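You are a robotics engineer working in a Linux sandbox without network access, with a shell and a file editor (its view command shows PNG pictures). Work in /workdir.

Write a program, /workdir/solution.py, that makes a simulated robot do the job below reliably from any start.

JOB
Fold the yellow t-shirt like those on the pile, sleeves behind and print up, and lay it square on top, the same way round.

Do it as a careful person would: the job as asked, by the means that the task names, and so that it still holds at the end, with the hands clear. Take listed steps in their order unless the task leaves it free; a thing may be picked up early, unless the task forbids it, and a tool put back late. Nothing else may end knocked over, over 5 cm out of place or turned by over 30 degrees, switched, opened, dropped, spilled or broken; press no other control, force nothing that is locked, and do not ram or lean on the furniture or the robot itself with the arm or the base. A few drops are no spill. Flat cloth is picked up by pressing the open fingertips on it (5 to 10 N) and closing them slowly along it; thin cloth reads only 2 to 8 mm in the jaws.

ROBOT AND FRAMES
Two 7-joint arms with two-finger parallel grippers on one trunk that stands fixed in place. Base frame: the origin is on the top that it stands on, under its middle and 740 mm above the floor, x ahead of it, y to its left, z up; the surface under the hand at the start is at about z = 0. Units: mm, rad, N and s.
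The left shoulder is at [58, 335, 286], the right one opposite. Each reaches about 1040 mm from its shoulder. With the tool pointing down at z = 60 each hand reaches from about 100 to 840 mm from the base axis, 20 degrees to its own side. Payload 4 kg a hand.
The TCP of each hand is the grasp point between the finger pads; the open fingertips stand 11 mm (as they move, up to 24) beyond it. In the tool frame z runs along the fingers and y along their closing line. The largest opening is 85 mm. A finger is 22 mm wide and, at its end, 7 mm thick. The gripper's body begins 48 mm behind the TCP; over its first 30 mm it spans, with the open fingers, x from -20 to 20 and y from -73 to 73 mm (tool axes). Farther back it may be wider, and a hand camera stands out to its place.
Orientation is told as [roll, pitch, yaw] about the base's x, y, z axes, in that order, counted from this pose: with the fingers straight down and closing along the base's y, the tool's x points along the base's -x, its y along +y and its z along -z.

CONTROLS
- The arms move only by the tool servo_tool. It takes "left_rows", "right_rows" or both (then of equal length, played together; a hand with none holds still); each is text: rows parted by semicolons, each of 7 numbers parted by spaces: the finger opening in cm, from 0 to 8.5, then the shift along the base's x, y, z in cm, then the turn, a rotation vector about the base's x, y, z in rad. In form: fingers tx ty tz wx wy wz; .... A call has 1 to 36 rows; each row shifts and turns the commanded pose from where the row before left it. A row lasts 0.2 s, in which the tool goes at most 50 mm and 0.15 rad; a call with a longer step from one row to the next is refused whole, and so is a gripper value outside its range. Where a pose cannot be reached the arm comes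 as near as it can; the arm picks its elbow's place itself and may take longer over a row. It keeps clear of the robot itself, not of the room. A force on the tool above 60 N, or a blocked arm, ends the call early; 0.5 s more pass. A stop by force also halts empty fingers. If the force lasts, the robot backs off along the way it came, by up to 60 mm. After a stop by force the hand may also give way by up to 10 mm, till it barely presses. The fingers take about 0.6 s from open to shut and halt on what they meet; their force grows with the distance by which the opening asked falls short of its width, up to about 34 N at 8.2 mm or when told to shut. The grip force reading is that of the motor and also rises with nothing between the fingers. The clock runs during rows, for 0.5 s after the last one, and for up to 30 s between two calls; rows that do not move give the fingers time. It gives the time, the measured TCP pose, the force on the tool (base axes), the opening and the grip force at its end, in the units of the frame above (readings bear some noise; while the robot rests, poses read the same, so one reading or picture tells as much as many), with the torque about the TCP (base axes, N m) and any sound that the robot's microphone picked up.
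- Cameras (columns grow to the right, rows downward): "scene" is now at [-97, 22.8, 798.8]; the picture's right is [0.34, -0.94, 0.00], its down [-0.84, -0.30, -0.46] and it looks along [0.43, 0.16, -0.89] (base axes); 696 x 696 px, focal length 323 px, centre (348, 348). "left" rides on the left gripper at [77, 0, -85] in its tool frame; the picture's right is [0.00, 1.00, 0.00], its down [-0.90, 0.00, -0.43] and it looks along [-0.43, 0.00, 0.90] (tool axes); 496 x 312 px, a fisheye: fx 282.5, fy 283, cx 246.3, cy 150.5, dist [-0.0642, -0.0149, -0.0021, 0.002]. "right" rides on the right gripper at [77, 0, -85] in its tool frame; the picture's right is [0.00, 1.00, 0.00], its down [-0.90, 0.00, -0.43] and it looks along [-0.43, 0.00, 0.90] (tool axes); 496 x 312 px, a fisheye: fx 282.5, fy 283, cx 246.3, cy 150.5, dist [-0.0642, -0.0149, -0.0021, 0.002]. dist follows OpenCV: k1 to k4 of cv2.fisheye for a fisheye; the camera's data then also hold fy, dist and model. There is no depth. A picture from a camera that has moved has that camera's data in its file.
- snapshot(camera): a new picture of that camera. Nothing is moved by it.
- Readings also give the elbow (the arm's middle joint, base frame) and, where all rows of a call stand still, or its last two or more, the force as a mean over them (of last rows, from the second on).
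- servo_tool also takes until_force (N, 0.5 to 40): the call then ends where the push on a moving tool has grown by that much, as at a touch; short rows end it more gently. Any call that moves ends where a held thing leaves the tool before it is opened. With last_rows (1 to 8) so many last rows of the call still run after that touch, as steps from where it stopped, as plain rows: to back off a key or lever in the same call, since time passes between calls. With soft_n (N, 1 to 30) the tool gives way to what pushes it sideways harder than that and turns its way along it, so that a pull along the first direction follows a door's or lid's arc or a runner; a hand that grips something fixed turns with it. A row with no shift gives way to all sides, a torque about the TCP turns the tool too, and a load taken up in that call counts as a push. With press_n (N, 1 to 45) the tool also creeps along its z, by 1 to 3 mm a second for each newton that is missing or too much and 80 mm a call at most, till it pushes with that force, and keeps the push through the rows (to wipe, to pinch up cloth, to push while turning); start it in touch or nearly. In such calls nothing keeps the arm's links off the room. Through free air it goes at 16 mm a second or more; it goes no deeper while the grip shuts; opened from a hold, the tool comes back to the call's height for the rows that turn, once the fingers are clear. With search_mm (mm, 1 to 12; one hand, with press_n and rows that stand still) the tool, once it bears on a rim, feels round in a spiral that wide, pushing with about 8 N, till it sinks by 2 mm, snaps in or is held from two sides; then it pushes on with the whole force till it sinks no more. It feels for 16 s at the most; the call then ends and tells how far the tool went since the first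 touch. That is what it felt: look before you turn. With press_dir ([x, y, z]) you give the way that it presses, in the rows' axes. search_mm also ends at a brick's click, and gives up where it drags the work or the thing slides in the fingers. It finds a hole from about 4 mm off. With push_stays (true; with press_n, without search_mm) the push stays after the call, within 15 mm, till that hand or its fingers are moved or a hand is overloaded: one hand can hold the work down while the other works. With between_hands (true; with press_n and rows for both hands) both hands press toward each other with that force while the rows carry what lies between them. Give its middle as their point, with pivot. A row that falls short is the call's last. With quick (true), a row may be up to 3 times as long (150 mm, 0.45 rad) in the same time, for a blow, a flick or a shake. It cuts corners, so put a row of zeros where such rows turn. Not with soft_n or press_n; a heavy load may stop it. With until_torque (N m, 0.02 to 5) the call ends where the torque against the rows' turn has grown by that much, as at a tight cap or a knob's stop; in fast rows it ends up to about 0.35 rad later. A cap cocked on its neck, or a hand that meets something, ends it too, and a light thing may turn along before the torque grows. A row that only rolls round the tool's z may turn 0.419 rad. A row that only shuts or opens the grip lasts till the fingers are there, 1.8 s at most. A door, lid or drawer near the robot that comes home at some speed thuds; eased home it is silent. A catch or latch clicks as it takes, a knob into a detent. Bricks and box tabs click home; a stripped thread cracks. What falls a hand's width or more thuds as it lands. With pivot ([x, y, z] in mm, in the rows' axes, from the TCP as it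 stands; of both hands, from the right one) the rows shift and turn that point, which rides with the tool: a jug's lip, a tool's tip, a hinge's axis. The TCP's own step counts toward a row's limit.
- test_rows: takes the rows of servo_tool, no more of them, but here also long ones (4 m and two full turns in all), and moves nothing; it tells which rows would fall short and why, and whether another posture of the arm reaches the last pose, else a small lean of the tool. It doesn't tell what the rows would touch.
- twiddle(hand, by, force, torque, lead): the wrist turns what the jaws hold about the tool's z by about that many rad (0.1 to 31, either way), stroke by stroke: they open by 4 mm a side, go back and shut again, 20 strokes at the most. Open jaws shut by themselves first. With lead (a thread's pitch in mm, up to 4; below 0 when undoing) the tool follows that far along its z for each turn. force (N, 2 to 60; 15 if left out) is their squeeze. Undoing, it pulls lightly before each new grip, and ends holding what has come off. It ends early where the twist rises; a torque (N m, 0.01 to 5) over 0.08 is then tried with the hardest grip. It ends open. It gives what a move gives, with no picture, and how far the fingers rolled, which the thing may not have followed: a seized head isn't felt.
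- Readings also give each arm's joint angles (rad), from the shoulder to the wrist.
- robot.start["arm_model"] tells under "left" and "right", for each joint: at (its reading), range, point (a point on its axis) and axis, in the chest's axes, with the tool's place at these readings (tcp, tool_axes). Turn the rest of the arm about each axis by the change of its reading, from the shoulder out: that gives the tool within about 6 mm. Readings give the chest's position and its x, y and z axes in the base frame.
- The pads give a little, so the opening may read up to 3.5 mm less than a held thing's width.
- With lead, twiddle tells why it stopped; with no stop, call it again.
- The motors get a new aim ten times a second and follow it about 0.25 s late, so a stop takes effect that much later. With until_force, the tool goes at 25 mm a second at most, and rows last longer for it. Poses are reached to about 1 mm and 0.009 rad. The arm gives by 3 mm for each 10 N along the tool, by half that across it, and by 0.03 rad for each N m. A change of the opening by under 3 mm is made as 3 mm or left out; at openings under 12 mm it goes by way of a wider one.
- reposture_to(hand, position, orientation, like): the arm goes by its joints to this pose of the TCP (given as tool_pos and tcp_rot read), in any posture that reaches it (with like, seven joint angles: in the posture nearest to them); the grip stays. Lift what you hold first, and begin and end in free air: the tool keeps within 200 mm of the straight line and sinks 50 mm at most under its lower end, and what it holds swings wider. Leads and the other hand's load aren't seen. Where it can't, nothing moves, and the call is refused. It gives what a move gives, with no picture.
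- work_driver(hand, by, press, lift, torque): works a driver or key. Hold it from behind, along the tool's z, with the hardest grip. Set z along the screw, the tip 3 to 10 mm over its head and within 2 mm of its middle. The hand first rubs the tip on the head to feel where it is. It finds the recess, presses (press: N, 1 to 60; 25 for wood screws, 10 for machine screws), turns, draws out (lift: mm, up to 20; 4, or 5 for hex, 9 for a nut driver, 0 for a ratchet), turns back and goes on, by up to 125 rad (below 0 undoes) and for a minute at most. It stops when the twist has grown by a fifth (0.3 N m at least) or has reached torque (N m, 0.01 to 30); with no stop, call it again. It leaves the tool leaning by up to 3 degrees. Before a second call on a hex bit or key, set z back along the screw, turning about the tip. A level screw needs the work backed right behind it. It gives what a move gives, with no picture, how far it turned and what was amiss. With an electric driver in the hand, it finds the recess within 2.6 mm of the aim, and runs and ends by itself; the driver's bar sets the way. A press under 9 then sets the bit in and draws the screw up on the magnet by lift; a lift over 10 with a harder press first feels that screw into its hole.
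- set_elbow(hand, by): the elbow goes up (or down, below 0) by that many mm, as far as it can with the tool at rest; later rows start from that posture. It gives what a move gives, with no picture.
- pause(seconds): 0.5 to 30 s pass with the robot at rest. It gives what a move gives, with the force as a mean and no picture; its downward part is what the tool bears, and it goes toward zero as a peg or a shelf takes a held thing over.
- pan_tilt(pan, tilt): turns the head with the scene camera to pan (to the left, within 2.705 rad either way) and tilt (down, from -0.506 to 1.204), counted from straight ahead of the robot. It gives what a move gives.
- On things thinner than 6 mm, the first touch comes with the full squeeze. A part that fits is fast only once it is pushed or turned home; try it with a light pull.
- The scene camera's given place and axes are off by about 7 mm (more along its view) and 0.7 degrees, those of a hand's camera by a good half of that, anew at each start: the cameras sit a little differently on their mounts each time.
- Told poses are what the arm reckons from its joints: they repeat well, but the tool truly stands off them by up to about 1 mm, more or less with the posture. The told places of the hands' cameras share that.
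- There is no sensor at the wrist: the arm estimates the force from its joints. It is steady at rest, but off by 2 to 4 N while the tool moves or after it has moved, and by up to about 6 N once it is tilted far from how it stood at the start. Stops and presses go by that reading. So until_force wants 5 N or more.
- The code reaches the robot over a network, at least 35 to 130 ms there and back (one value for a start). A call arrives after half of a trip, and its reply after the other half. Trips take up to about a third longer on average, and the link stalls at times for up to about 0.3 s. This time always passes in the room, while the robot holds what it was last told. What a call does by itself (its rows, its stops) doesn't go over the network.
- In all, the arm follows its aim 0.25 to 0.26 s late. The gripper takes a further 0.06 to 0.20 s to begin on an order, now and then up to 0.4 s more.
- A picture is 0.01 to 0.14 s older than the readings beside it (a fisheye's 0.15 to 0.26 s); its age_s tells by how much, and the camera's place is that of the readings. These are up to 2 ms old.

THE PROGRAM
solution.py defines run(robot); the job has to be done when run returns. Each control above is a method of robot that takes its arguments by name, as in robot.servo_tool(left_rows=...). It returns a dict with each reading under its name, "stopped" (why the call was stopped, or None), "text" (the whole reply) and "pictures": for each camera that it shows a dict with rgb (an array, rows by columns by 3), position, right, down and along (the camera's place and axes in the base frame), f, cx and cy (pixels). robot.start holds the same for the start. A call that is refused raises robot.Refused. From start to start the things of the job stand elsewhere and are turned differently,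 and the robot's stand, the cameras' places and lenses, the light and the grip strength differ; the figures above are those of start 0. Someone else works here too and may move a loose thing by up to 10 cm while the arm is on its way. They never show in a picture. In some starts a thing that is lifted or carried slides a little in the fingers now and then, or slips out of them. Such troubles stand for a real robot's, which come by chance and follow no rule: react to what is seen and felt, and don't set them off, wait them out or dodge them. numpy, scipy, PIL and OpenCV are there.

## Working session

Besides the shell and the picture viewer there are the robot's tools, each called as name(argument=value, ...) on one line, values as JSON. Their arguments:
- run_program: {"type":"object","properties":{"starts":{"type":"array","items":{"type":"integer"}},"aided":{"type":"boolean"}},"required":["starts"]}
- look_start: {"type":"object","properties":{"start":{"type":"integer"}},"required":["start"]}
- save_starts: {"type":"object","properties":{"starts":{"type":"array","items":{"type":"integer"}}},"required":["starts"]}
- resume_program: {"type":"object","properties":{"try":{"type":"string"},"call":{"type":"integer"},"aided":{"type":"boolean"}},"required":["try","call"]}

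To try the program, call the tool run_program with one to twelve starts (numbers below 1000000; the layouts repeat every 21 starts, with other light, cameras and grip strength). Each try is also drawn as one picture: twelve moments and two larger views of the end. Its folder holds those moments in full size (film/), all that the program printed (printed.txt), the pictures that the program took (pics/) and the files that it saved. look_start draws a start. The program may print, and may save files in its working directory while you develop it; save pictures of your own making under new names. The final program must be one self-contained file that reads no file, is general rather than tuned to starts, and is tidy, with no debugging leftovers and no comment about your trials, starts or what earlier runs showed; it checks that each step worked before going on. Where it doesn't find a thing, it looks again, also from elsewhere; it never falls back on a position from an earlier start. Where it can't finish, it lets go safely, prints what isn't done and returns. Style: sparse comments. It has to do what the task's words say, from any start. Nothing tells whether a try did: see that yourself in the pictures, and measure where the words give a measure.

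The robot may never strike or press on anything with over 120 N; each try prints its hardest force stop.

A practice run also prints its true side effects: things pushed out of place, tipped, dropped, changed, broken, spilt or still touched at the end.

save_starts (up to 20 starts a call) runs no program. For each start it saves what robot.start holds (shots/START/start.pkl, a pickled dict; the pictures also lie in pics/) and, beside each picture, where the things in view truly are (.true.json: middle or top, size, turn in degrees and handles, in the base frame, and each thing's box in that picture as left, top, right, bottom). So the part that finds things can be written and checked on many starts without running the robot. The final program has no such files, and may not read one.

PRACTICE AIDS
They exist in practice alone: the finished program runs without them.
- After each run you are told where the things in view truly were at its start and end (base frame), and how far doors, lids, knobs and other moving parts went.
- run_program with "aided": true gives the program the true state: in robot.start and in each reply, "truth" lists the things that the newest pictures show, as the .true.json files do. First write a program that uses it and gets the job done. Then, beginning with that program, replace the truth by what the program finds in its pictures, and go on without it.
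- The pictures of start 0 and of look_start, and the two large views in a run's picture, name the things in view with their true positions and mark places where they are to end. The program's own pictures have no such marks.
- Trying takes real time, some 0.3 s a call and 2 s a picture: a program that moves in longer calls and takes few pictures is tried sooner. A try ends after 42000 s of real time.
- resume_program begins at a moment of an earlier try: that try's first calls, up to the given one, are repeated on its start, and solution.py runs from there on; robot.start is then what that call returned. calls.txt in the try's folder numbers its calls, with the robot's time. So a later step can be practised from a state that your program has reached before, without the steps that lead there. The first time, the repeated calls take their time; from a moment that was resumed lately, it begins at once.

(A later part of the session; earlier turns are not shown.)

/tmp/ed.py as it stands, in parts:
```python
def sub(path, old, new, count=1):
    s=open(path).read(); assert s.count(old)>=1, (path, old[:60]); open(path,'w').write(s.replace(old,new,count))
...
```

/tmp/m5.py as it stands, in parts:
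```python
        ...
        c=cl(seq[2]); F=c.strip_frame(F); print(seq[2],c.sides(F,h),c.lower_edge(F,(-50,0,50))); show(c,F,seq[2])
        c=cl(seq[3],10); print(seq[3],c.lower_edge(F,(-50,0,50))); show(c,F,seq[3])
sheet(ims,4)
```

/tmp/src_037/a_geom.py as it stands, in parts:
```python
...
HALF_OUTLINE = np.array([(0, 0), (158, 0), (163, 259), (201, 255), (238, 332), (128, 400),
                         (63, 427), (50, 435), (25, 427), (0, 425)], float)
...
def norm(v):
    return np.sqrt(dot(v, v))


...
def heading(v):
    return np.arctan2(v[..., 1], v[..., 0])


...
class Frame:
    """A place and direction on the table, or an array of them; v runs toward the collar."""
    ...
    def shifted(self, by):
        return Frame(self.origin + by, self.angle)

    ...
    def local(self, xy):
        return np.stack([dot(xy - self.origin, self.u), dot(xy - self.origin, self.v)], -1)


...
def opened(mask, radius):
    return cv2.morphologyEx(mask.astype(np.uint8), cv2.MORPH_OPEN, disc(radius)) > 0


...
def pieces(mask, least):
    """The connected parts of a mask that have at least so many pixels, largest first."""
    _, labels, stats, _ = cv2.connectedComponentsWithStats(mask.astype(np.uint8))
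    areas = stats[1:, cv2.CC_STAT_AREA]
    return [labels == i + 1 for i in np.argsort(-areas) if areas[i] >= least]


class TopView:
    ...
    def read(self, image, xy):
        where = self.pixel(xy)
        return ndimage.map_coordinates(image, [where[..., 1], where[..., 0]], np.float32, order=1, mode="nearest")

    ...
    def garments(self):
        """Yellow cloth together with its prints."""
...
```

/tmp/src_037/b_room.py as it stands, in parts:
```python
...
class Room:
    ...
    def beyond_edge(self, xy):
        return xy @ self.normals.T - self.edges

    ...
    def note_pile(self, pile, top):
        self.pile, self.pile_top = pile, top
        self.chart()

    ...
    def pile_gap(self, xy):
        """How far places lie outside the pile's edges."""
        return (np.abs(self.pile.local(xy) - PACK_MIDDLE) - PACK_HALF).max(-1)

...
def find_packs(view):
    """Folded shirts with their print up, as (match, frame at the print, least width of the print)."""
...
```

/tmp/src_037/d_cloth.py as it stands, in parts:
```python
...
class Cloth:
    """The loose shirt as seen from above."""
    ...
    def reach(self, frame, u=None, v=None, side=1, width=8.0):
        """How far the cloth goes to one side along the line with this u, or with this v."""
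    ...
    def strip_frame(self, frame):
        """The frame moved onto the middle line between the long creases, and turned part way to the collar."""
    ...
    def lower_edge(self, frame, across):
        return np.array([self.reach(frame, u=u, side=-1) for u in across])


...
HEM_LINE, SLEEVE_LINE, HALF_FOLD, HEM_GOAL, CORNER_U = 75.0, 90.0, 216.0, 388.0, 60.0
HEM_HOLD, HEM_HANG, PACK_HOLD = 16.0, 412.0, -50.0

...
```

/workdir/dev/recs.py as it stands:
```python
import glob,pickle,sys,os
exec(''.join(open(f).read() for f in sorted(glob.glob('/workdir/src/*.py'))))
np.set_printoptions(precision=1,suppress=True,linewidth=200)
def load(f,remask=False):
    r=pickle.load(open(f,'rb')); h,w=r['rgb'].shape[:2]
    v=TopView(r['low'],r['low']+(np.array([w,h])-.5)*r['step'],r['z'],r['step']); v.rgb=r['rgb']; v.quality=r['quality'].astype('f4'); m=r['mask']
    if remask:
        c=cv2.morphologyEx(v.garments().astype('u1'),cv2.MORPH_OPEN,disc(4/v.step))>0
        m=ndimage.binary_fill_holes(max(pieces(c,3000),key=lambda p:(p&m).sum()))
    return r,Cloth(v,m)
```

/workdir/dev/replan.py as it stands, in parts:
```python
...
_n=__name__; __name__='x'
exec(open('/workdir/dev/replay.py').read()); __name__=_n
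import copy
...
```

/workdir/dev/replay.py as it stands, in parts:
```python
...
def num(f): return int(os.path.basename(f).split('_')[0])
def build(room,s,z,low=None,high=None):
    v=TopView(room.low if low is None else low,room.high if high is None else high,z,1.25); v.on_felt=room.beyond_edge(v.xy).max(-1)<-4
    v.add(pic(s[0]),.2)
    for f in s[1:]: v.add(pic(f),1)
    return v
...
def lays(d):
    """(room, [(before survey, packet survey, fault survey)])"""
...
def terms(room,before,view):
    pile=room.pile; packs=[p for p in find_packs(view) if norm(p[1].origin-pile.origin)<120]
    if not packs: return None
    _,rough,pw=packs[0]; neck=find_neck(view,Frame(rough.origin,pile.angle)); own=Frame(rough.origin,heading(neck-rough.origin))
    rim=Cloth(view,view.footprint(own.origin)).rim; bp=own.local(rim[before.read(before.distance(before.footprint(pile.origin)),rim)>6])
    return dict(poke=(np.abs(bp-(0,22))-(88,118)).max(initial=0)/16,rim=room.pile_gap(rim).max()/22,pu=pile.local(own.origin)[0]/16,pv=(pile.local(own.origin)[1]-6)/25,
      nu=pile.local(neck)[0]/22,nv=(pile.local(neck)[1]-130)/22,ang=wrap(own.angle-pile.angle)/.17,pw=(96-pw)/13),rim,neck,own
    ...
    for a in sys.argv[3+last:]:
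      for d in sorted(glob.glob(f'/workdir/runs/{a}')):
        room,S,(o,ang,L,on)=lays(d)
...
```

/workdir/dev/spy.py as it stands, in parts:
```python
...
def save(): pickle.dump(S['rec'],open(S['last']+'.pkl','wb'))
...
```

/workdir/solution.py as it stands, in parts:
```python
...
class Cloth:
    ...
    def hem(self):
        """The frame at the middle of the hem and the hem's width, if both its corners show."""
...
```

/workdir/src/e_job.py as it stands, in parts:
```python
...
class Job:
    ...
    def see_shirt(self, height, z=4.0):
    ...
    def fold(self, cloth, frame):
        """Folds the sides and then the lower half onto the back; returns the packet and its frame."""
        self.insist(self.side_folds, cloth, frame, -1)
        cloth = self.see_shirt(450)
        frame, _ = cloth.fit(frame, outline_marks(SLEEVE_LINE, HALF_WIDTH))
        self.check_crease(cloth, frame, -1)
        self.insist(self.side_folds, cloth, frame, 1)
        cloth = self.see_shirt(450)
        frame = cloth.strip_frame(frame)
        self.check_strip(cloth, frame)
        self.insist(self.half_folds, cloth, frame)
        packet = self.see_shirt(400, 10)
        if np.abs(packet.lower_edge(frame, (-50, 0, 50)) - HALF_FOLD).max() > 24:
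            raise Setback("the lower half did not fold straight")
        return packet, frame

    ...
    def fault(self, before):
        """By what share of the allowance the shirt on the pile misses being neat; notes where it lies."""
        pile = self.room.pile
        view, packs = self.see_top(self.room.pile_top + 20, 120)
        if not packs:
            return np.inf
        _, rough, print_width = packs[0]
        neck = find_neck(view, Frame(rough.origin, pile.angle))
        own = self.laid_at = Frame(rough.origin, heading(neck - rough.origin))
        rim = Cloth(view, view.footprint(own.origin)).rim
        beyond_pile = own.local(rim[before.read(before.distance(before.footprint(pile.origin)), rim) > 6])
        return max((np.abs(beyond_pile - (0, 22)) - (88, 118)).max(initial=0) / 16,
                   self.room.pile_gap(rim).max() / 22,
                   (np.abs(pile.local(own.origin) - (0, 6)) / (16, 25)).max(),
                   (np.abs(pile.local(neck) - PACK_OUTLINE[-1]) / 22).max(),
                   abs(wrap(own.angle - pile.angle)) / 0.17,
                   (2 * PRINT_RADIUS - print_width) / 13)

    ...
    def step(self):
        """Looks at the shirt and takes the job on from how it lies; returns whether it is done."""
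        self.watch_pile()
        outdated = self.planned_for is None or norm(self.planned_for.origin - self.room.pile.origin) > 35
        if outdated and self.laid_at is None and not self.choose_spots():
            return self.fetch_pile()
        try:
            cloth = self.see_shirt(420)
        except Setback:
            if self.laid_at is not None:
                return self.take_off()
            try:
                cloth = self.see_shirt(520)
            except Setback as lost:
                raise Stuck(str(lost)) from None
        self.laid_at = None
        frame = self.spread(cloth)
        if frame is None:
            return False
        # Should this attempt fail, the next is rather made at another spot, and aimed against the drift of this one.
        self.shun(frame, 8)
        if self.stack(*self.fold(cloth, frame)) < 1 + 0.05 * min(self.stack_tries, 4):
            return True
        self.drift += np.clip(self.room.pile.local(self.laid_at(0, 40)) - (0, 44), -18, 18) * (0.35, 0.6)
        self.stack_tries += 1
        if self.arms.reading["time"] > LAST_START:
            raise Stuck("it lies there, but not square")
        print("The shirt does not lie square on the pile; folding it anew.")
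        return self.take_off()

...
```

View /workdir/v/a.png

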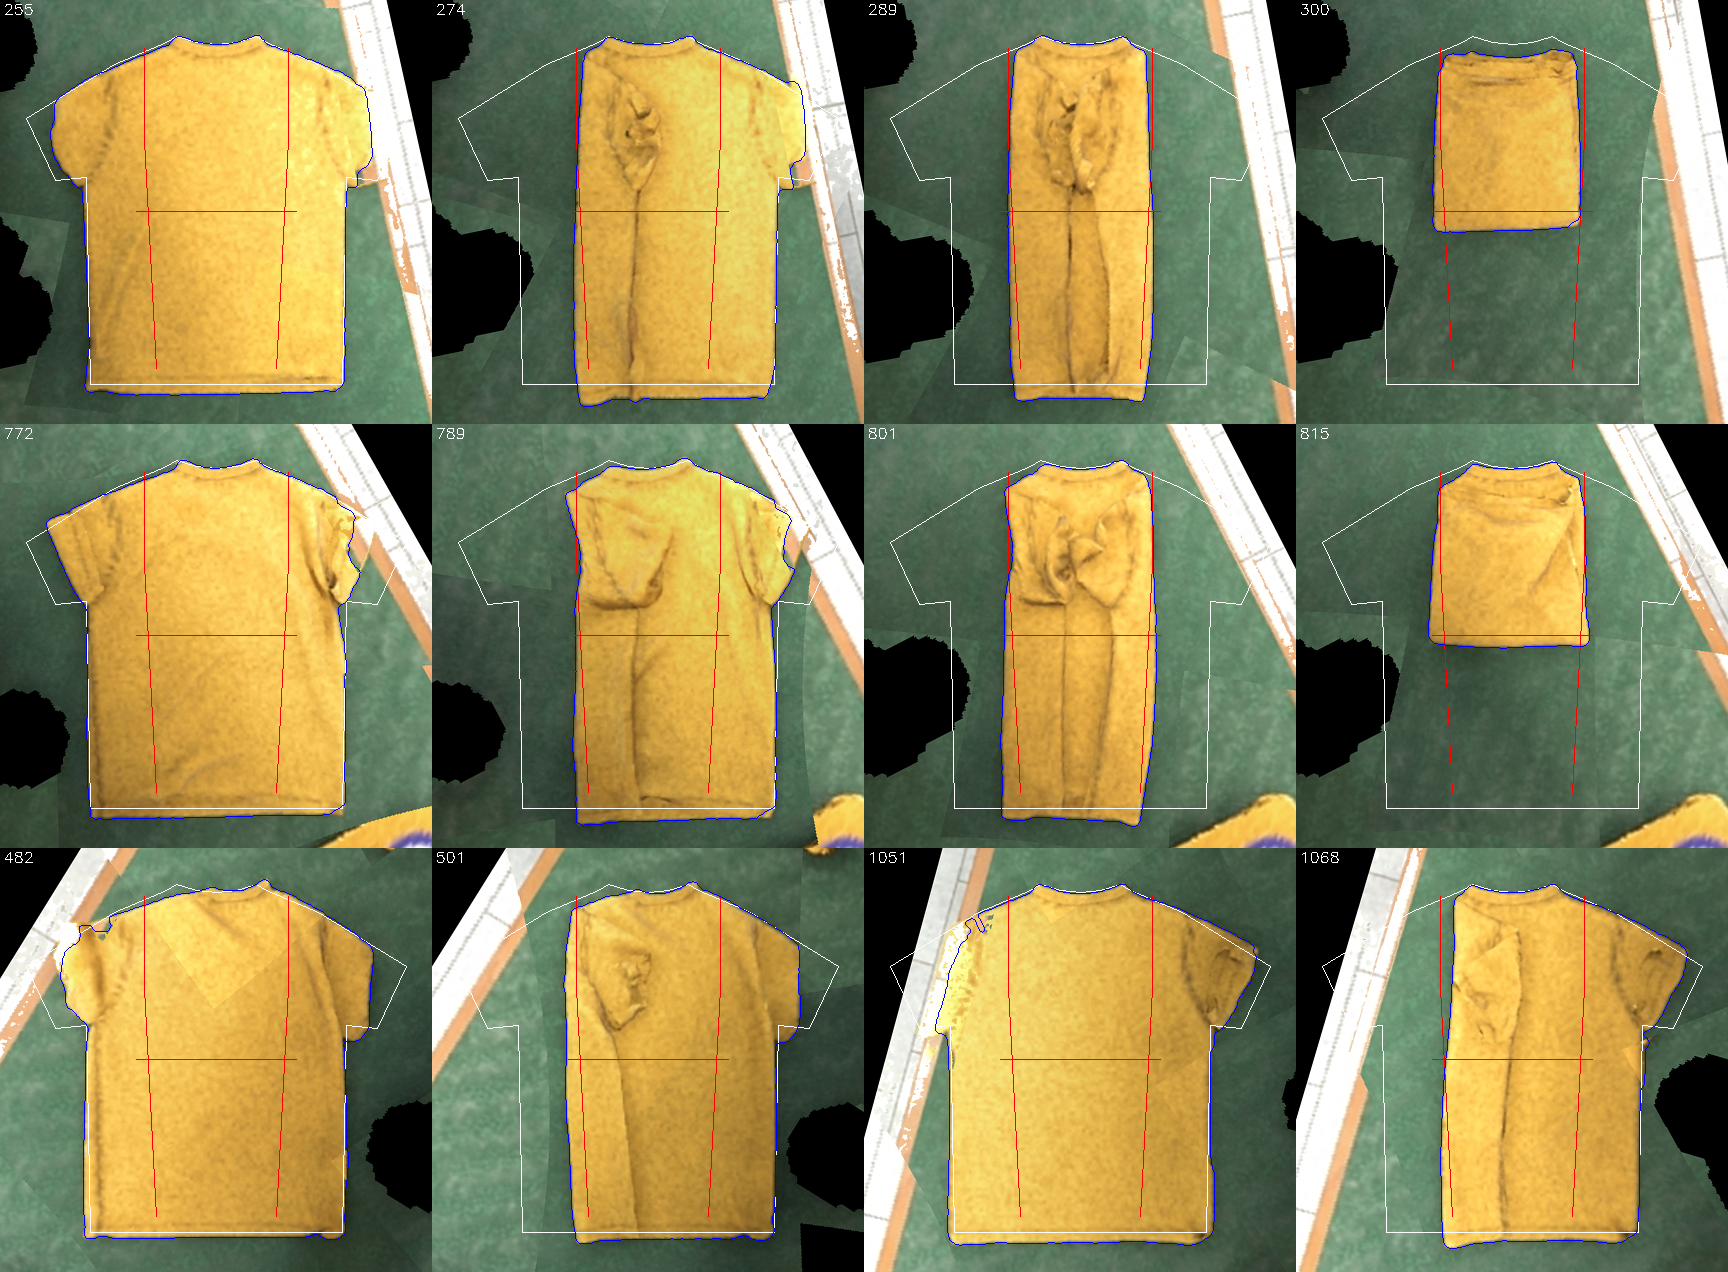

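```bash
cd /workdir && cat > /tmp/m6.py <<'E'
__name__='y'
exec(open('/workdir/dev/replay.py').read())
np.set_printoptions(precision=0,suppress=True,linewidth=160)
out=[]
for d in sorted(glob.glob('/workdir/runs/'+sys.argv[1])):
  if d.endswith(('1016','1037')): continue
  room,S,(o,ang,L,on)=lays(d); room.note_pile(Frame(o,ang),42)
  def cl(n,z=4):
    v=build(room,S[n],z); m=opened(v.garments()&(room.pile_gap(v.xy)>22),4/v.step)
    return Cloth(v,ndimage.binary_fill_holes(pieces(m&(room.beyond_edge(v.xy).max(-1)<60),3000)[0]))
  for i in L:
    try:
        for k in range(i-2,i-9,-1):
            c=cl(k); P=c.points-c.centre; w,V=np.linalg.eigh(P.T@P/len(P))
            if w[1]**.5>110: break
        packet=cl(k+1,10); a=V[:,1]*np.sign((packet.centre-c.centre)@V[:,1])
        F=Frame(c.centre,heading(a)); F=Frame(F(0,-207),F.angle); F=c.strip_frame(F)
        t0=np.array([c.reach(F,u=u) for u in(-50,-20,0,20,50)]); t1=np.array([packet.reach(F,u=u) for u in(-50,-20,0,20,50)]); fold=packet.lower_edge(F,(-50,0,50))
        before=build(room,S[i-1],42,o-280,o+280); room.note_pile([p for p in find_packs(before) if norm(p[1].origin-o)<160][0][1],42)
        v=build(room,S[i],62,o-280,o+280); t,rim,neck,own=terms(room,before,v); R=room.pile.local(rim); mid=R[np.abs(R[:,0])<70]
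        row=(t0[1:4].mean(),t1[1:4].mean(),fold.mean(),room.pile.local(own.origin)[1],room.pile.local(neck)[1]-130,mid[:,1].min()+74,mid[:,1].max()-146)
        print(d[-4:],num(S[i][0]),t1,fold,np.array(row),flush=True); out.append(row)
    except Exception as e: print(d[-4:],i,repr(e))
np.save('/tmp/m6_'+sys.argv[1][:3],out)
E
(timeout 560 python3 /tmp/m6.py '031_start*' > /tmp/m6a.txt 2>&1 &) ; timeout 560 python3 /tmp/m6.py '037_start*' > /tmp/m6b.txt 2>&1; sleep 20; cat /tmp/m6a.txt /tmp/m6b.txt
```

```text
1012 232 [436. 425. 434. 437. 442.] [224. 224. 225.] [425. 432. 224.  12.  10.   2.  -1.]
1013 220 [425. 420. 419. 423. 429.] [212. 212. 212.] [425. 421. 212.   6.   5.  -9.  -2.]
1014 208 [439. 435. 433. 430. 429.] [219. 219. 218.] [426. 432. 219.  17.   9.  -5.   6.]
1014 802 [436. 428. 429. 432. 429.] [208. 206. 208.] [426. 430. 207.   9.   3. -19.   3.]
1014 1179 [430. 421. 420. 422. 431.] [214. 213. 215.] [425. 421. 214.   2. -10. -10.  -9.]
1015 221 [434. 430. 430. 429. 431.] [213. 210. 211.] [427. 430. 211. -12. -12. -29. -10.]
1015 466 [425. 423. 422. 427. 430.] [212. 212. 212.] [426. 424. 212.   6.   6.   3.   1.]
1017 252 [431. 428. 419. 434. 433.] [220. 218. 218.] [424. 427. 218.  -1.  -6. -13. -10.]
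1018 398 [422. 420. 417. 419. 423.] [215. 214. 210.] [426. 419. 213.  -0. -16.  -9. -13.]
1019 267 [423. 415. 414. 419. 424.] [209. 207. 206.] [424. 416. 207.   9.   9. -13.   6.]
1020 425 [428. 420. 422. 427. 430.] [209. 209. 209.] [426. 423. 209.  -4.  -6. -15.  -3.]
1024 238 [431. 426. 421. 416. 431.] [216. 215. 211.] [421. 421. 214.   9.  -1.  -3.  -2.]
1031 225 [433. 433. 428. 430. 429.] [220. 221. 224.] [425. 430. 222.   8.  -0.  -6.  -2.]
1032 407 [427. 427. 413. 414. 423.] [210. 211. 211.] [425. 418. 211.  -5.  -8.  -5.  -4.]
1038 178 [441. 436. 435. 432. 440.] [224. 223. 221.] [425. 435. 223.   5.   0.  -6.   1.]
1039 228 [429. 418. 418. 431. 433.] [210. 210. 215.] [423. 423. 211.   3. -10. -10. -14.]
1039 494 [436. 426. 425. 426. 437.] [213. 210. 210.] [425. 426. 211.  14.  -1.  -7.   1.]
1040 257 [437. 430. 428. 430. 435.] [209. 207. 206.] [426. 429. 207.  21.  18.  -3.  17.]
1041 833 [430. 425. 426. 427. 435.] [205. 203. 206.] [427. 426. 205.   9.   9. -16.  10.]
1042 241 [432. 431. 431. 428. 436.] [219. 219. 222.] [424. 430. 220.   8.   4.  -7.   2.]
1043 368 [435. 430. 426. 427. 422.] [225. 220. 223.] [425. 427. 223.  -0.  -0.  -4.  -4.]
1044 256 [434. 435. 428. 430. 437.] [226. 221. 221.] [424. 431. 223.   6.   3.   1.  -4.]
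1045 218 [430. 426. 425. 419. 440.] [222. 222. 224.] [423. 423. 223.  14.   9.   4.  -0.]
1045 470 [434. 424. 424. 420. 437.] [212. 213. 217.] [424. 423. 214.   9.   5. -10.   5.]
1045 611 [430. 422. 423. 428. 429.] [214. 217. 220.] [426. 425. 217.  -1. -11. -16.  -8.]
1046 251 [426. 420. 418. 421. 426.] [207. 208. 209.] [425. 420. 208.   3.   0.  -7.  -4.]
1047 244 [436. 429. 428. 434. 437.] [221. 220. 222.] [426. 431. 221.  -0.  -5.  -9.  -3.]
1047 387 [438. 425. 423. 423. 430.] [220. 216. 216.] [426. 424. 217.   6.   0.  -4.   3.]
1047 565 [427. 423. 423. 425. 431.] [215. 214. 215.] [425. 424. 214.  -4.  -5.  -9.  -5.]
1048 207 [435. 425. 424. 426. 436.] [210. 210. 211.] [425. 425. 211.   9.   6. -15.   4.]
```

```bash
cd /workdir && python3 - <<'E'
import numpy as np
R=np.vstack([np.load('/tmp/m6_031.npy'),np.load('/tmp/m6_037.npy')])
t0,t1,f,pv,nv,lo,hi=R.T; c=(lo+hi)/2
print(len(R),'centre',c.mean(),c.std(),'lo',lo.mean(),lo.std(),'hi',hi.mean(),hi.std(),'neck',nv.mean(),nv.std(),'pv',pv.mean(),pv.std())
for name,y in (('c',c),('lo',lo),('hi',hi)):
    A=np.c_[np.ones(len(R)),t1-426,f-216]; k=np.linalg.lstsq(A,y,rcond=None)[0]; print(name,k.round(2),(y-A@k).std())
print(np.corrcoef(t1,f)[0,1],(t1-f).mean(),(t1-f).std(),np.corrcoef(t1-f,hi-lo)[0,1],np.corrcoef(-f,hi-lo)[0,1],(hi-lo).mean()+220,(hi-lo).std())
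E
sed -n 52,110p src/a_geom.py | grep -n "class Frame" -A32; grep -n "class Frame" -A36 src/a_geom.py
```

```text
30 centre -4.767499670359003 5.24365557923922 lo -8.24413892851485 6.840519673684226 hi -1.2908604122031562 6.643997951945699 neck 0.12756805349194214 7.763472178958209 pv 5.138540032460226 6.949345890645495
c [-4.57  0.13  0.11] 5.132434736736303
lo [-7.5  -0.4   0.78] 5.726013581125091
hi [-1.63  0.67 -0.57] 5.89871807348714
0.5323415746573726 210.6942997542467 5.027517234663428 0.7515297461451489 0.5773786873783489 226.95327851631168 8.478628488634989
56:class Frame:
57-    """A place and direction on the table, or an array of them; v runs toward the collar."""
58-
59-    def __init__(self, origin, angle):
107:class Frame:
108-    """A place and direction on the table, or an array of them; v runs toward the collar."""
109-
110-    def __init__(self, origin, angle):
111-        self.origin, self.angle = np.asarray(origin, float), angle
112-        self.v = way(angle)
113-        self.u = perp(self.v)
114-
115-    def __call__(self, u, v):
116-        return self.origin + self.u * u + self.v * v
117-
118-    def __getitem__(self, index):
119-        return Frame(self.origin[index], self.angle[index])
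120-
121-    def shifted(self, by):
122-        return Frame(self.origin + by, self.angle)
123-
124-    def world(self, uv):
125-        uv = np.asarray(uv, float)
126-        return self(uv[..., :1], uv[..., 1:])
127-
128-    def local(self, xy):
129-        return np.stack([dot(xy - self.origin, self.u), dot(xy - self.origin, self.v)], -1)
130-
131-
132-# ---------------------------------------------------------------- arm model
133-
134-BALL_RADII = np.array([16, 16, 28, 28, 26, 26, 42, 42, 42, 48, 44, 46, 68, 52, 52, 62, 50, 50], float)
135-KEPT_RADII = BALL_RADII + np.r_[np.zeros(13), 8, 10, 12, 8, 8]
136-CAMERA, PALM, WRIST, ELBOW, MOVING = slice(4, 6), 6, 9, 12, 14
137-JOINT_STEP = 0.19
138-
139-
140-def pose(xy, z, yaw, opening=0.0, lean=(0.0, 0.0)):
141-    return np.array([xy[0], xy[1], z, yaw, lean[0], lean[1], opening], float)
142-
143-
```

```bash
cd /workdir && python3 - <<'E'
exec(open('/tmp/ed.py').read())
sub('src/e_job.py','''        packet = self.see_shirt(400, 10)
''','''        packet = self.see_shirt(400, 10)
        frame = frame.shifted(frame.v * np.clip(packet.reach(frame, u=0, width=25) - HALF_OUTLINE[-1, 1], -25, 0))
''')
sub('src/d_cloth.py','16.0, 412.0, -50.0','16.0, 412.0, -47.0')
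sub('src/e_job.py','pile.local(own.origin) - (0, 6)','pile.local(own.origin) - (0, 8)')
sub('src/e_job.py','- (0, 44), -18, 18)','- (0, 47), -18, 18)')
E
./build.sh final; diff /tmp/solution_037.py solution.py; awk 'length>120' solution.py
sed -i 's/c=cl(seq\[3\],10); print/c=cl(seq[3],10); F=F.shifted(F.v*np.clip(c.reach(F,u=0,width=25)-HALF_OUTLINE[-1,1],-25,0)); print/' /tmp/m5.py; python3 /tmp/m5.py; cat src/b_room.py; sed -n 130,214p src/a_geom.py
```

```text
1924 solution.py
1219c1219
< HEM_HOLD, HEM_HANG, PACK_HOLD = 16.0, 412.0, -50.0
---
> HEM_HOLD, HEM_HANG, PACK_HOLD = 16.0, 412.0, -47.0
1743a1744
>         frame = frame.shifted(frame.v * np.clip(packet.reach(frame, u=0, width=25) - HALF_OUTLINE[-1, 1], -25, 0))
1763c1764
<                    (np.abs(pile.local(own.origin) - (0, 6)) / (16, 25)).max(),
---
>                    (np.abs(pile.local(own.origin) - (0, 8)) / (16, 25)).max(),
1886c1887
<         self.drift += np.clip(self.room.pile.local(self.laid_at(0, 40)) - (0, 44), -18, 18) * (0.35, 0.6)
---
>         self.drift += np.clip(self.room.pile.local(self.laid_at(0, 40)) - (0, 47), -18, 18) * (0.35, 0.6)
274 [16. 14. 13.  9.  7.  4. -0. -3. -6.]
289 [[-87. -88. -88. -89. -89. -90. -89. -88. -86.]
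 [ 88.  90.  90.  91.  90.  89.  86.  85.  85.]] [-17. -17. -18.]
300 [207. 208. 210.]
789 [15. 16. 13.  6.  6.  5. -2. -6.  5.]
801 [[-97. -99. -98. -96. -95. -94. -92. -84. -90.]
 [ 83.  88.  93.  94.  95.  94.  91.  91.  90.]] [-11. -13. -16.]
815 [204. 202. 204.]
501 [19. 19. 19. 20. 19. 16. 15. 14. 11.]
1068 [ 12.  11.   8.   5.  -1.  -6. -13. -15. -19.]


# ---------------------------------------------------------------- the room

MAST = np.array([(0, 0, 20, 54), (0, 0, 90, 32), (0, 0, 150, 32), (0, 0, 210, 32), (5, 0, 270, 34),
                 (-50, 0, 330, 30), (-70, 0, 400, 30), (-85, 0, 470, 30)], float)
BASES = {hand: np.array([(*SHOULDER[hand][:2], z, 52) for z in (30, 95, 160, 225, 286)]) for hand in HANDS}
POSTS = np.array([MAST[0, :2], *(SHOULDER[hand][:2] for hand in HANDS)])


class Room:
    """The table, what stands round it and what lies on it."""

    def __init__(self, pictures):
        view = TopView((-700, -1150), (1100, 1150), 0, 4)
        for picture in pictures:
            view.add(picture)
        red, green = view.colours()
        greenish = (red < -0.12) & (green > 0.08) & (norm(view.xy - (250, 0)) < 400)
        if greenish.sum() < 2000:
            raise Stuck("the table is not in sight")
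        unlike = np.hypot(red - np.median(red[greenish]), green - np.median(green[greenish]))
        felt = opened(unlike < 0.13, 2)
        parts = [part for part in pieces(felt, 600) if np.median(unlike[part]) < 0.075]
        centre, size, turn = cv2.minAreaRect(view.xy[np.any(parts, 0)])
        angle = np.radians(turn) + (size[0] < size[1]) * np.pi / 2
        self.normals = way(angle + np.arange(4) * np.pi / 2)
        self.edges = self.normals @ centre + np.tile([max(size), min(size)], 2) / 2
        corners = cv2.boxPoints((centre, size, turn))
        self.low, self.high = corners.min(0) - 80, corners.max(0) + 80

        # A long side counts as walled unless grey floor shows beyond it; a near wall takes on the felt's green.
        tint = [self.tint_beyond(view, green - red, side) for side in (1, 3)]
        self.open = np.array([False, tint[0] < tint[1] - 0.08, False, tint[1] < tint[0] - 0.08])
        self.walls = self.edges + np.where(self.open, 400, [100, 32, 100, 32])

        bare = ~view.grown(view.quality == 0, 16) & (self.beyond_edge(view.xy).max(-1) < -14)
        for garment in pieces(view.yellow(), 250):
            bare &= ~view.grown(view.hull(view.xy[garment]), 30)
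        coloured = bare & (unlike > 0.3) & (np.hypot(red, green) > 0.3)
        self.clutter = [view.xy[part] for part in pieces(view.grown(coloured, 12), 150)]

        self.map = TopView(self.low - 200, self.high + 200, 0, 10)
        self.pile, self.kept_free = None, []
        self.chart()

    def beyond_edge(self, xy):
        return xy @ self.normals.T - self.edges

    def tint_beyond(self, view, greenness, side):
        band = Frame(self.normals[side] * self.edges[side], heading(self.normals[side]))
        places = band.world(grid(np.arange(-450, 450, 10), np.arange(50, 200, 10)))
        places = places[view.read(view.quality, places) > 0.01]
        return np.median(view.read(greenness, places)) if len(places) > 100 else np.nan

    def note_pile(self, pile, top):
        self.pile, self.pile_top = pile, top
        self.chart()

    def pile_outline(self, margin=0.0):
        return self.pile.world(PACK_MIDDLE + (PACK_HALF + margin) * [(-1, -1), (1, -1), (1, 1), (-1, 1)])

    def pile_gap(self, xy):
        """How far places lie outside the pile's edges."""
        return (np.abs(self.pile.local(xy) - PACK_MIDDLE) - PACK_HALF).max(-1)

    def keep_free(self, *outlines):
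        self.kept_free = outlines
        self.chart()

    def chart(self):
        """Maps of how high things stand, and of what it costs to lay, pinch, carry and heap cloth at a place."""
        xy = self.map.xy
        taken = (norm(xy[..., None, :] - POSTS) < (58, 50, 50)).any(-1)
        for outline in self.kept_free:
            taken |= self.map.hull(outline)
        self.height = np.full(taken.shape, -50.0, np.float32)
        things = [(points, 25) for points in self.clutter]
        if self.pile is not None:
            things.append((self.pile_outline(3), self.pile_top))
        for points, top in things:
            taken |= self.map.hull(points)
            self.height[self.map.grown(self.map.hull(points), 25)] = top
        room, beyond = self.map.distance(taken), self.beyond_edge(xy)
        self.cloth_cost = (over(32 - room, 20) + over(70 - xy[..., 0], 90)
                           + over(beyond - np.where(self.open, 5, -15), np.where(self.open, 50, 18)).sum(-1))
        self.pinch_cost = over(70 - room, 22) + over(beyond + np.where(self.open, 15, 45), 20).sum(-1)
        self.fall_cost = over(beyond[..., self.walls - self.edges > 60] + 110, 45).sum(-1)
        self.heap_cost = (self.fall_cost + over(170 - room, 35) + over(beyond.max(-1) + 150, 35)
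                          + over(200 - xy[..., 0], 40))

    def lookup(self, table, xy):
        where = np.clip(np.round(self.map.pixel(xy)).astype(int), 0, np.array(table.shape[1::-1]) - 1)
        return table[where[..., 1], where[..., 0]]

    def intrusion(self, balls):
        """How far an arm reaches into the margin kept from the walls and the table top."""
        (x, y, z), radii = np.moveaxis(balls[..., :MOVING - 1, :], -1, 0), BALL_RADII[:MOVING - 1]
        walls = np.max([x * a + y * b - wall for (a, b), wall in zip(self.normals, self.walls)], 0)
        margins = radii + 42 * (np.arange(MOVING - 1) == ELBOW)
        return np.maximum((walls + margins).max(-1), (radii + 25 - z)[..., 2:].max(-1))

    def widen_margin(self, balls):
        """Takes the wall nearest to a blocked arm to be nearer still."""
        depth = (balls[:MOVING, :2] @ self.normals.T - self.walls + BALL_RADII[:MOVING, None]).max(0)
        if depth.max() > -60:
            self.walls[depth.argmax()] += min(depth.max(), 0) - 15

    def pose_cost(self, hand, p, balls):
        fixed, gripper = np.vstack([MAST, BASES[OTHER[hand]]]), balls[..., :PALM, :]
        sunk = self.lookup(self.height, gripper[..., :2]) + BALL_RADII[:PALM] - gripper[..., 2]
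        from_body = np.minimum(clearance(balls, fixed[:, :3], fixed[:, 3]),
                               clearance(balls, BASES[hand][:, :3], BASES[hand][:, 3], WRIST))
        return (joint_cost(hand, p, balls) + over(self.intrusion(balls), 4) + over(sunk.max(-1) + 6, 3)
                + over(28 - from_body, 3))


# ---------------------------------------------------------------- the pile

def pack_match(view, yellow, centre, angles):
    """How well the outline of a folded shirt round this print fits, for each angle."""
    half = along_line(PACK_OUTLINE, 6)
    out = -perp(unit(np.gradient(half, axis=0)))
    rim, out = (np.vstack([part, part * (-1, 1)]) for part in (half, out))
    frames = Frame(centre, angles[:, None])
    return np.mean([np.sign(-d) * view.read(yellow, frames.world(rim + d * out)).mean(1)
                    for d in (-12, -7, -4, -1.5, 1.5, 4, 7, 12)], 0) * 2


def find_packs(view):
    """Folded shirts with their print up, as (match, frame at the print, least width of the print)."""
    yellow, found = view.garments().astype(np.float32), []
    for ring in pieces(closed(view.blue(), 5 / view.step), 1200 / view.step ** 2):
        hull = cv2.convexHull(view.xy[ring])
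        moments = cv2.moments(hull)
        if not 0.8 < np.sqrt(moments["m00"] / np.pi) / PRINT_RADIUS < 1.3:
            continue
        centre = np.array([moments["m10"], moments["m01"]]) / moments["m00"]
        angles = np.radians(np.arange(0, 360, 0.5))
        match = ndimage.gaussian_filter1d(pack_match(view, yellow, centre, angles), 3, mode="wrap")
        width = np.ptp(way(angles) @ hull[:, 0].T, axis=1).min()
        found.append((match.max(), Frame(centre, angles[match.argmax()]), width))
    return sorted(found, key=lambda pack: -pack[0])


def find_neck(view, frame):
    """The back of the neck of a folded shirt whose print is at this frame's origin."""
    tries, dark = grid(np.arange(-8, 9, 2), np.arange(-15, 8, 1.5), np.arange(-0.4, 0.41, 0.02)), view.seams()

    def darkness(lines):
        half = np.vstack([along_line(line, 3) for line in lines])
        marks = np.vstack([half, half * (-1, 1)]) + tries[:, None, :2]
        return view.read(dark, Frame(frame.origin, frame.angle + tries[:, 2:]).world(marks)).sum(1)

    best = tries[np.argmax(darkness(COLLAR_SEAMS) - 0.5 * darkness(COLLAR_RIBS))]
    return Frame(frame.origin, frame.angle + best[2]).world(PACK_OUTLINE[-1] + best[:2])


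# ---------------------------------------------------------------- arm model

BALL_RADII = np.array([16, 16, 28, 28, 26, 26, 42, 42, 42, 48, 44, 46, 68, 52, 52, 62, 50, 50], float)
KEPT_RADII = BALL_RADII + np.r_[np.zeros(13), 8, 10, 12, 8, 8]
CAMERA, PALM, WRIST, ELBOW, MOVING = slice(4, 6), 6, 9, 12, 14
JOINT_STEP = 0.19


def pose(xy, z, yaw, opening=0.0, lean=(0.0, 0.0)):
    return np.array([xy[0], xy[1], z, yaw, lean[0], lean[1], opening], float)


def azimuth(hand, xy):
    return heading(np.asarray(xy)[..., :2] - SHOULDER[hand][:2])


def tool_axes(p):
    angle = norm(p[..., 4:6])[..., None]
    toward, side = unit(p[..., 4:6]), way(p[..., 3])
    part = dot(side, toward)[..., None]
    x = np.concatenate([side + toward * part * (np.cos(angle) - 1), part * np.sin(angle)], -1)
    z = np.concatenate([toward * np.sin(angle), -np.cos(angle)], -1)
    return x, np.cross(z, x), z


def arm_balls(hand, p, sway=0.0):
    """Centres of the balls that stand for the arm, from the fingers down; the elbow sways from its highest place."""
    x, y, z = tool_axes(p)
    tip, shoulder = p[..., :3], SHOULDER[hand]
    wrist = tip - HAND * z
    span, out = norm(wrist - shoulder)[..., None], unit(wrist - shoulder)
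    foot = (span ** 2 + UPPER_ARM ** 2 - FOREARM ** 2) / (2 * span)
    rise = np.sqrt(np.maximum(UPPER_ARM ** 2 - foot ** 2, 0))
    elbow = shoulder + out * foot + unit(UP - out * out[..., 2:]) * rise + sway
    pads, jaw = tip - 28 * z, (p[..., 6:7] / 2 + 3) * y
    knuckle, camera = tip - 95 * z, tip - 122 * z + 80 * x
    balls = [pads + jaw, pads - jaw, knuckle + 42 * y, knuckle - 42 * y, camera + 26 * y, camera - 26 * y,
             tip - 150 * z, tip - 210 * z, tip - 275 * z,
             wrist, (2 * wrist + elbow) / 3, (wrist + 2 * elbow) / 3,
             elbow, (2 * elbow + shoulder) / 3, (elbow + 2 * shoulder) / 3,
             shoulder, shoulder - 100 * UP, shoulder - 200 * UP]
    return np.stack(np.broadcast_arrays(*balls), -2)


def joint_cost(hand, p, balls):
    """How near a pose takes the joints to their ends."""
    wrist = balls[..., WRIST, :]
    span = wrist - SHOULDER[hand]
    bend = np.arccos(np.clip(dot(unit(wrist - balls[..., ELBOW, :]), unit(p[..., :3] - wrist)), -1, 1))
    return (over(norm(span) - 700, 9) + over(275 - norm(span), 8) + over(160 - norm(span[..., :2]), 12)
            + over(bend - 1.88, 0.04) + over(np.abs(p[..., 3] - heading(span)) - 2.55, 0.15))


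def clearance(balls, others, radii=KEPT_RADII, count=MOVING):
    """The least gap between the first so many balls of an arm and other balls."""
    own = np.ascontiguousarray(np.moveaxis(balls[..., :count, :], (-1, -2), (0, 1)), np.float32)
    gaps = np.inf
    for centre, radius in zip(np.moveaxis(np.float32(others), (-2, -1), (0, 1)), np.float32(radii)):
        gaps = np.minimum(gaps, np.sqrt(sum((a - b) ** 2 for a, b in zip(own, centre))) - radius)
    return (gaps.T - BALL_RADII[:count]).T.min(0)


def clash_cost(*args):
    return over(20 - clearance(*args), 9)


class Chain:
    """An arm's joints. The robot turns them as little as it can, so their course can be foreseen."""

    def __init__(self, model, chest):
        self.at, self.limits = np.array(model["at"]), np.array(model["range"])
        self.points = np.array([*model["point"], model["tcp"]]) + chest
        self.axes, self.tool = unit(model["axis"]), np.array(model["tool_axes"])

    def place(self, joints):
        """A point on each joint and the TCP, the joints' axes, and the tool's axes."""
        turns = Rotation.from_rotvec(self.axes * (joints - self.at)[:, None]).as_matrix()
        turns = np.array(list(itertools.accumulate(turns, np.matmul)))
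        links = (turns @ np.diff(self.points, axis=0)[..., None])[..., 0]
        return np.cumsum([self.points[0], *links], 0), (turns @ self.axes[..., None])[..., 0], self.tool @ turns[-1].T

    def course(self, joints, path):
        """At each node the elbow's place, the strain on the joints, and the rows they need to get there."""
```

```bash
cd /workdir && python3 - <<'E'
exec(open('/tmp/ed.py').read())
sub('src/e_job.py','''        frame = frame.shifted(frame.v * np.clip(packet''','''        # The whole shirt may have slid toward its hem.
        frame = frame.shifted(frame.v * np.clip(packet''')
E
./build.sh final; cp solution.py /tmp/solution_038.py; mkdir -p /tmp/src_038; cp src/*.py /tmp/src_038/
```

```text
1925 solution.py
```

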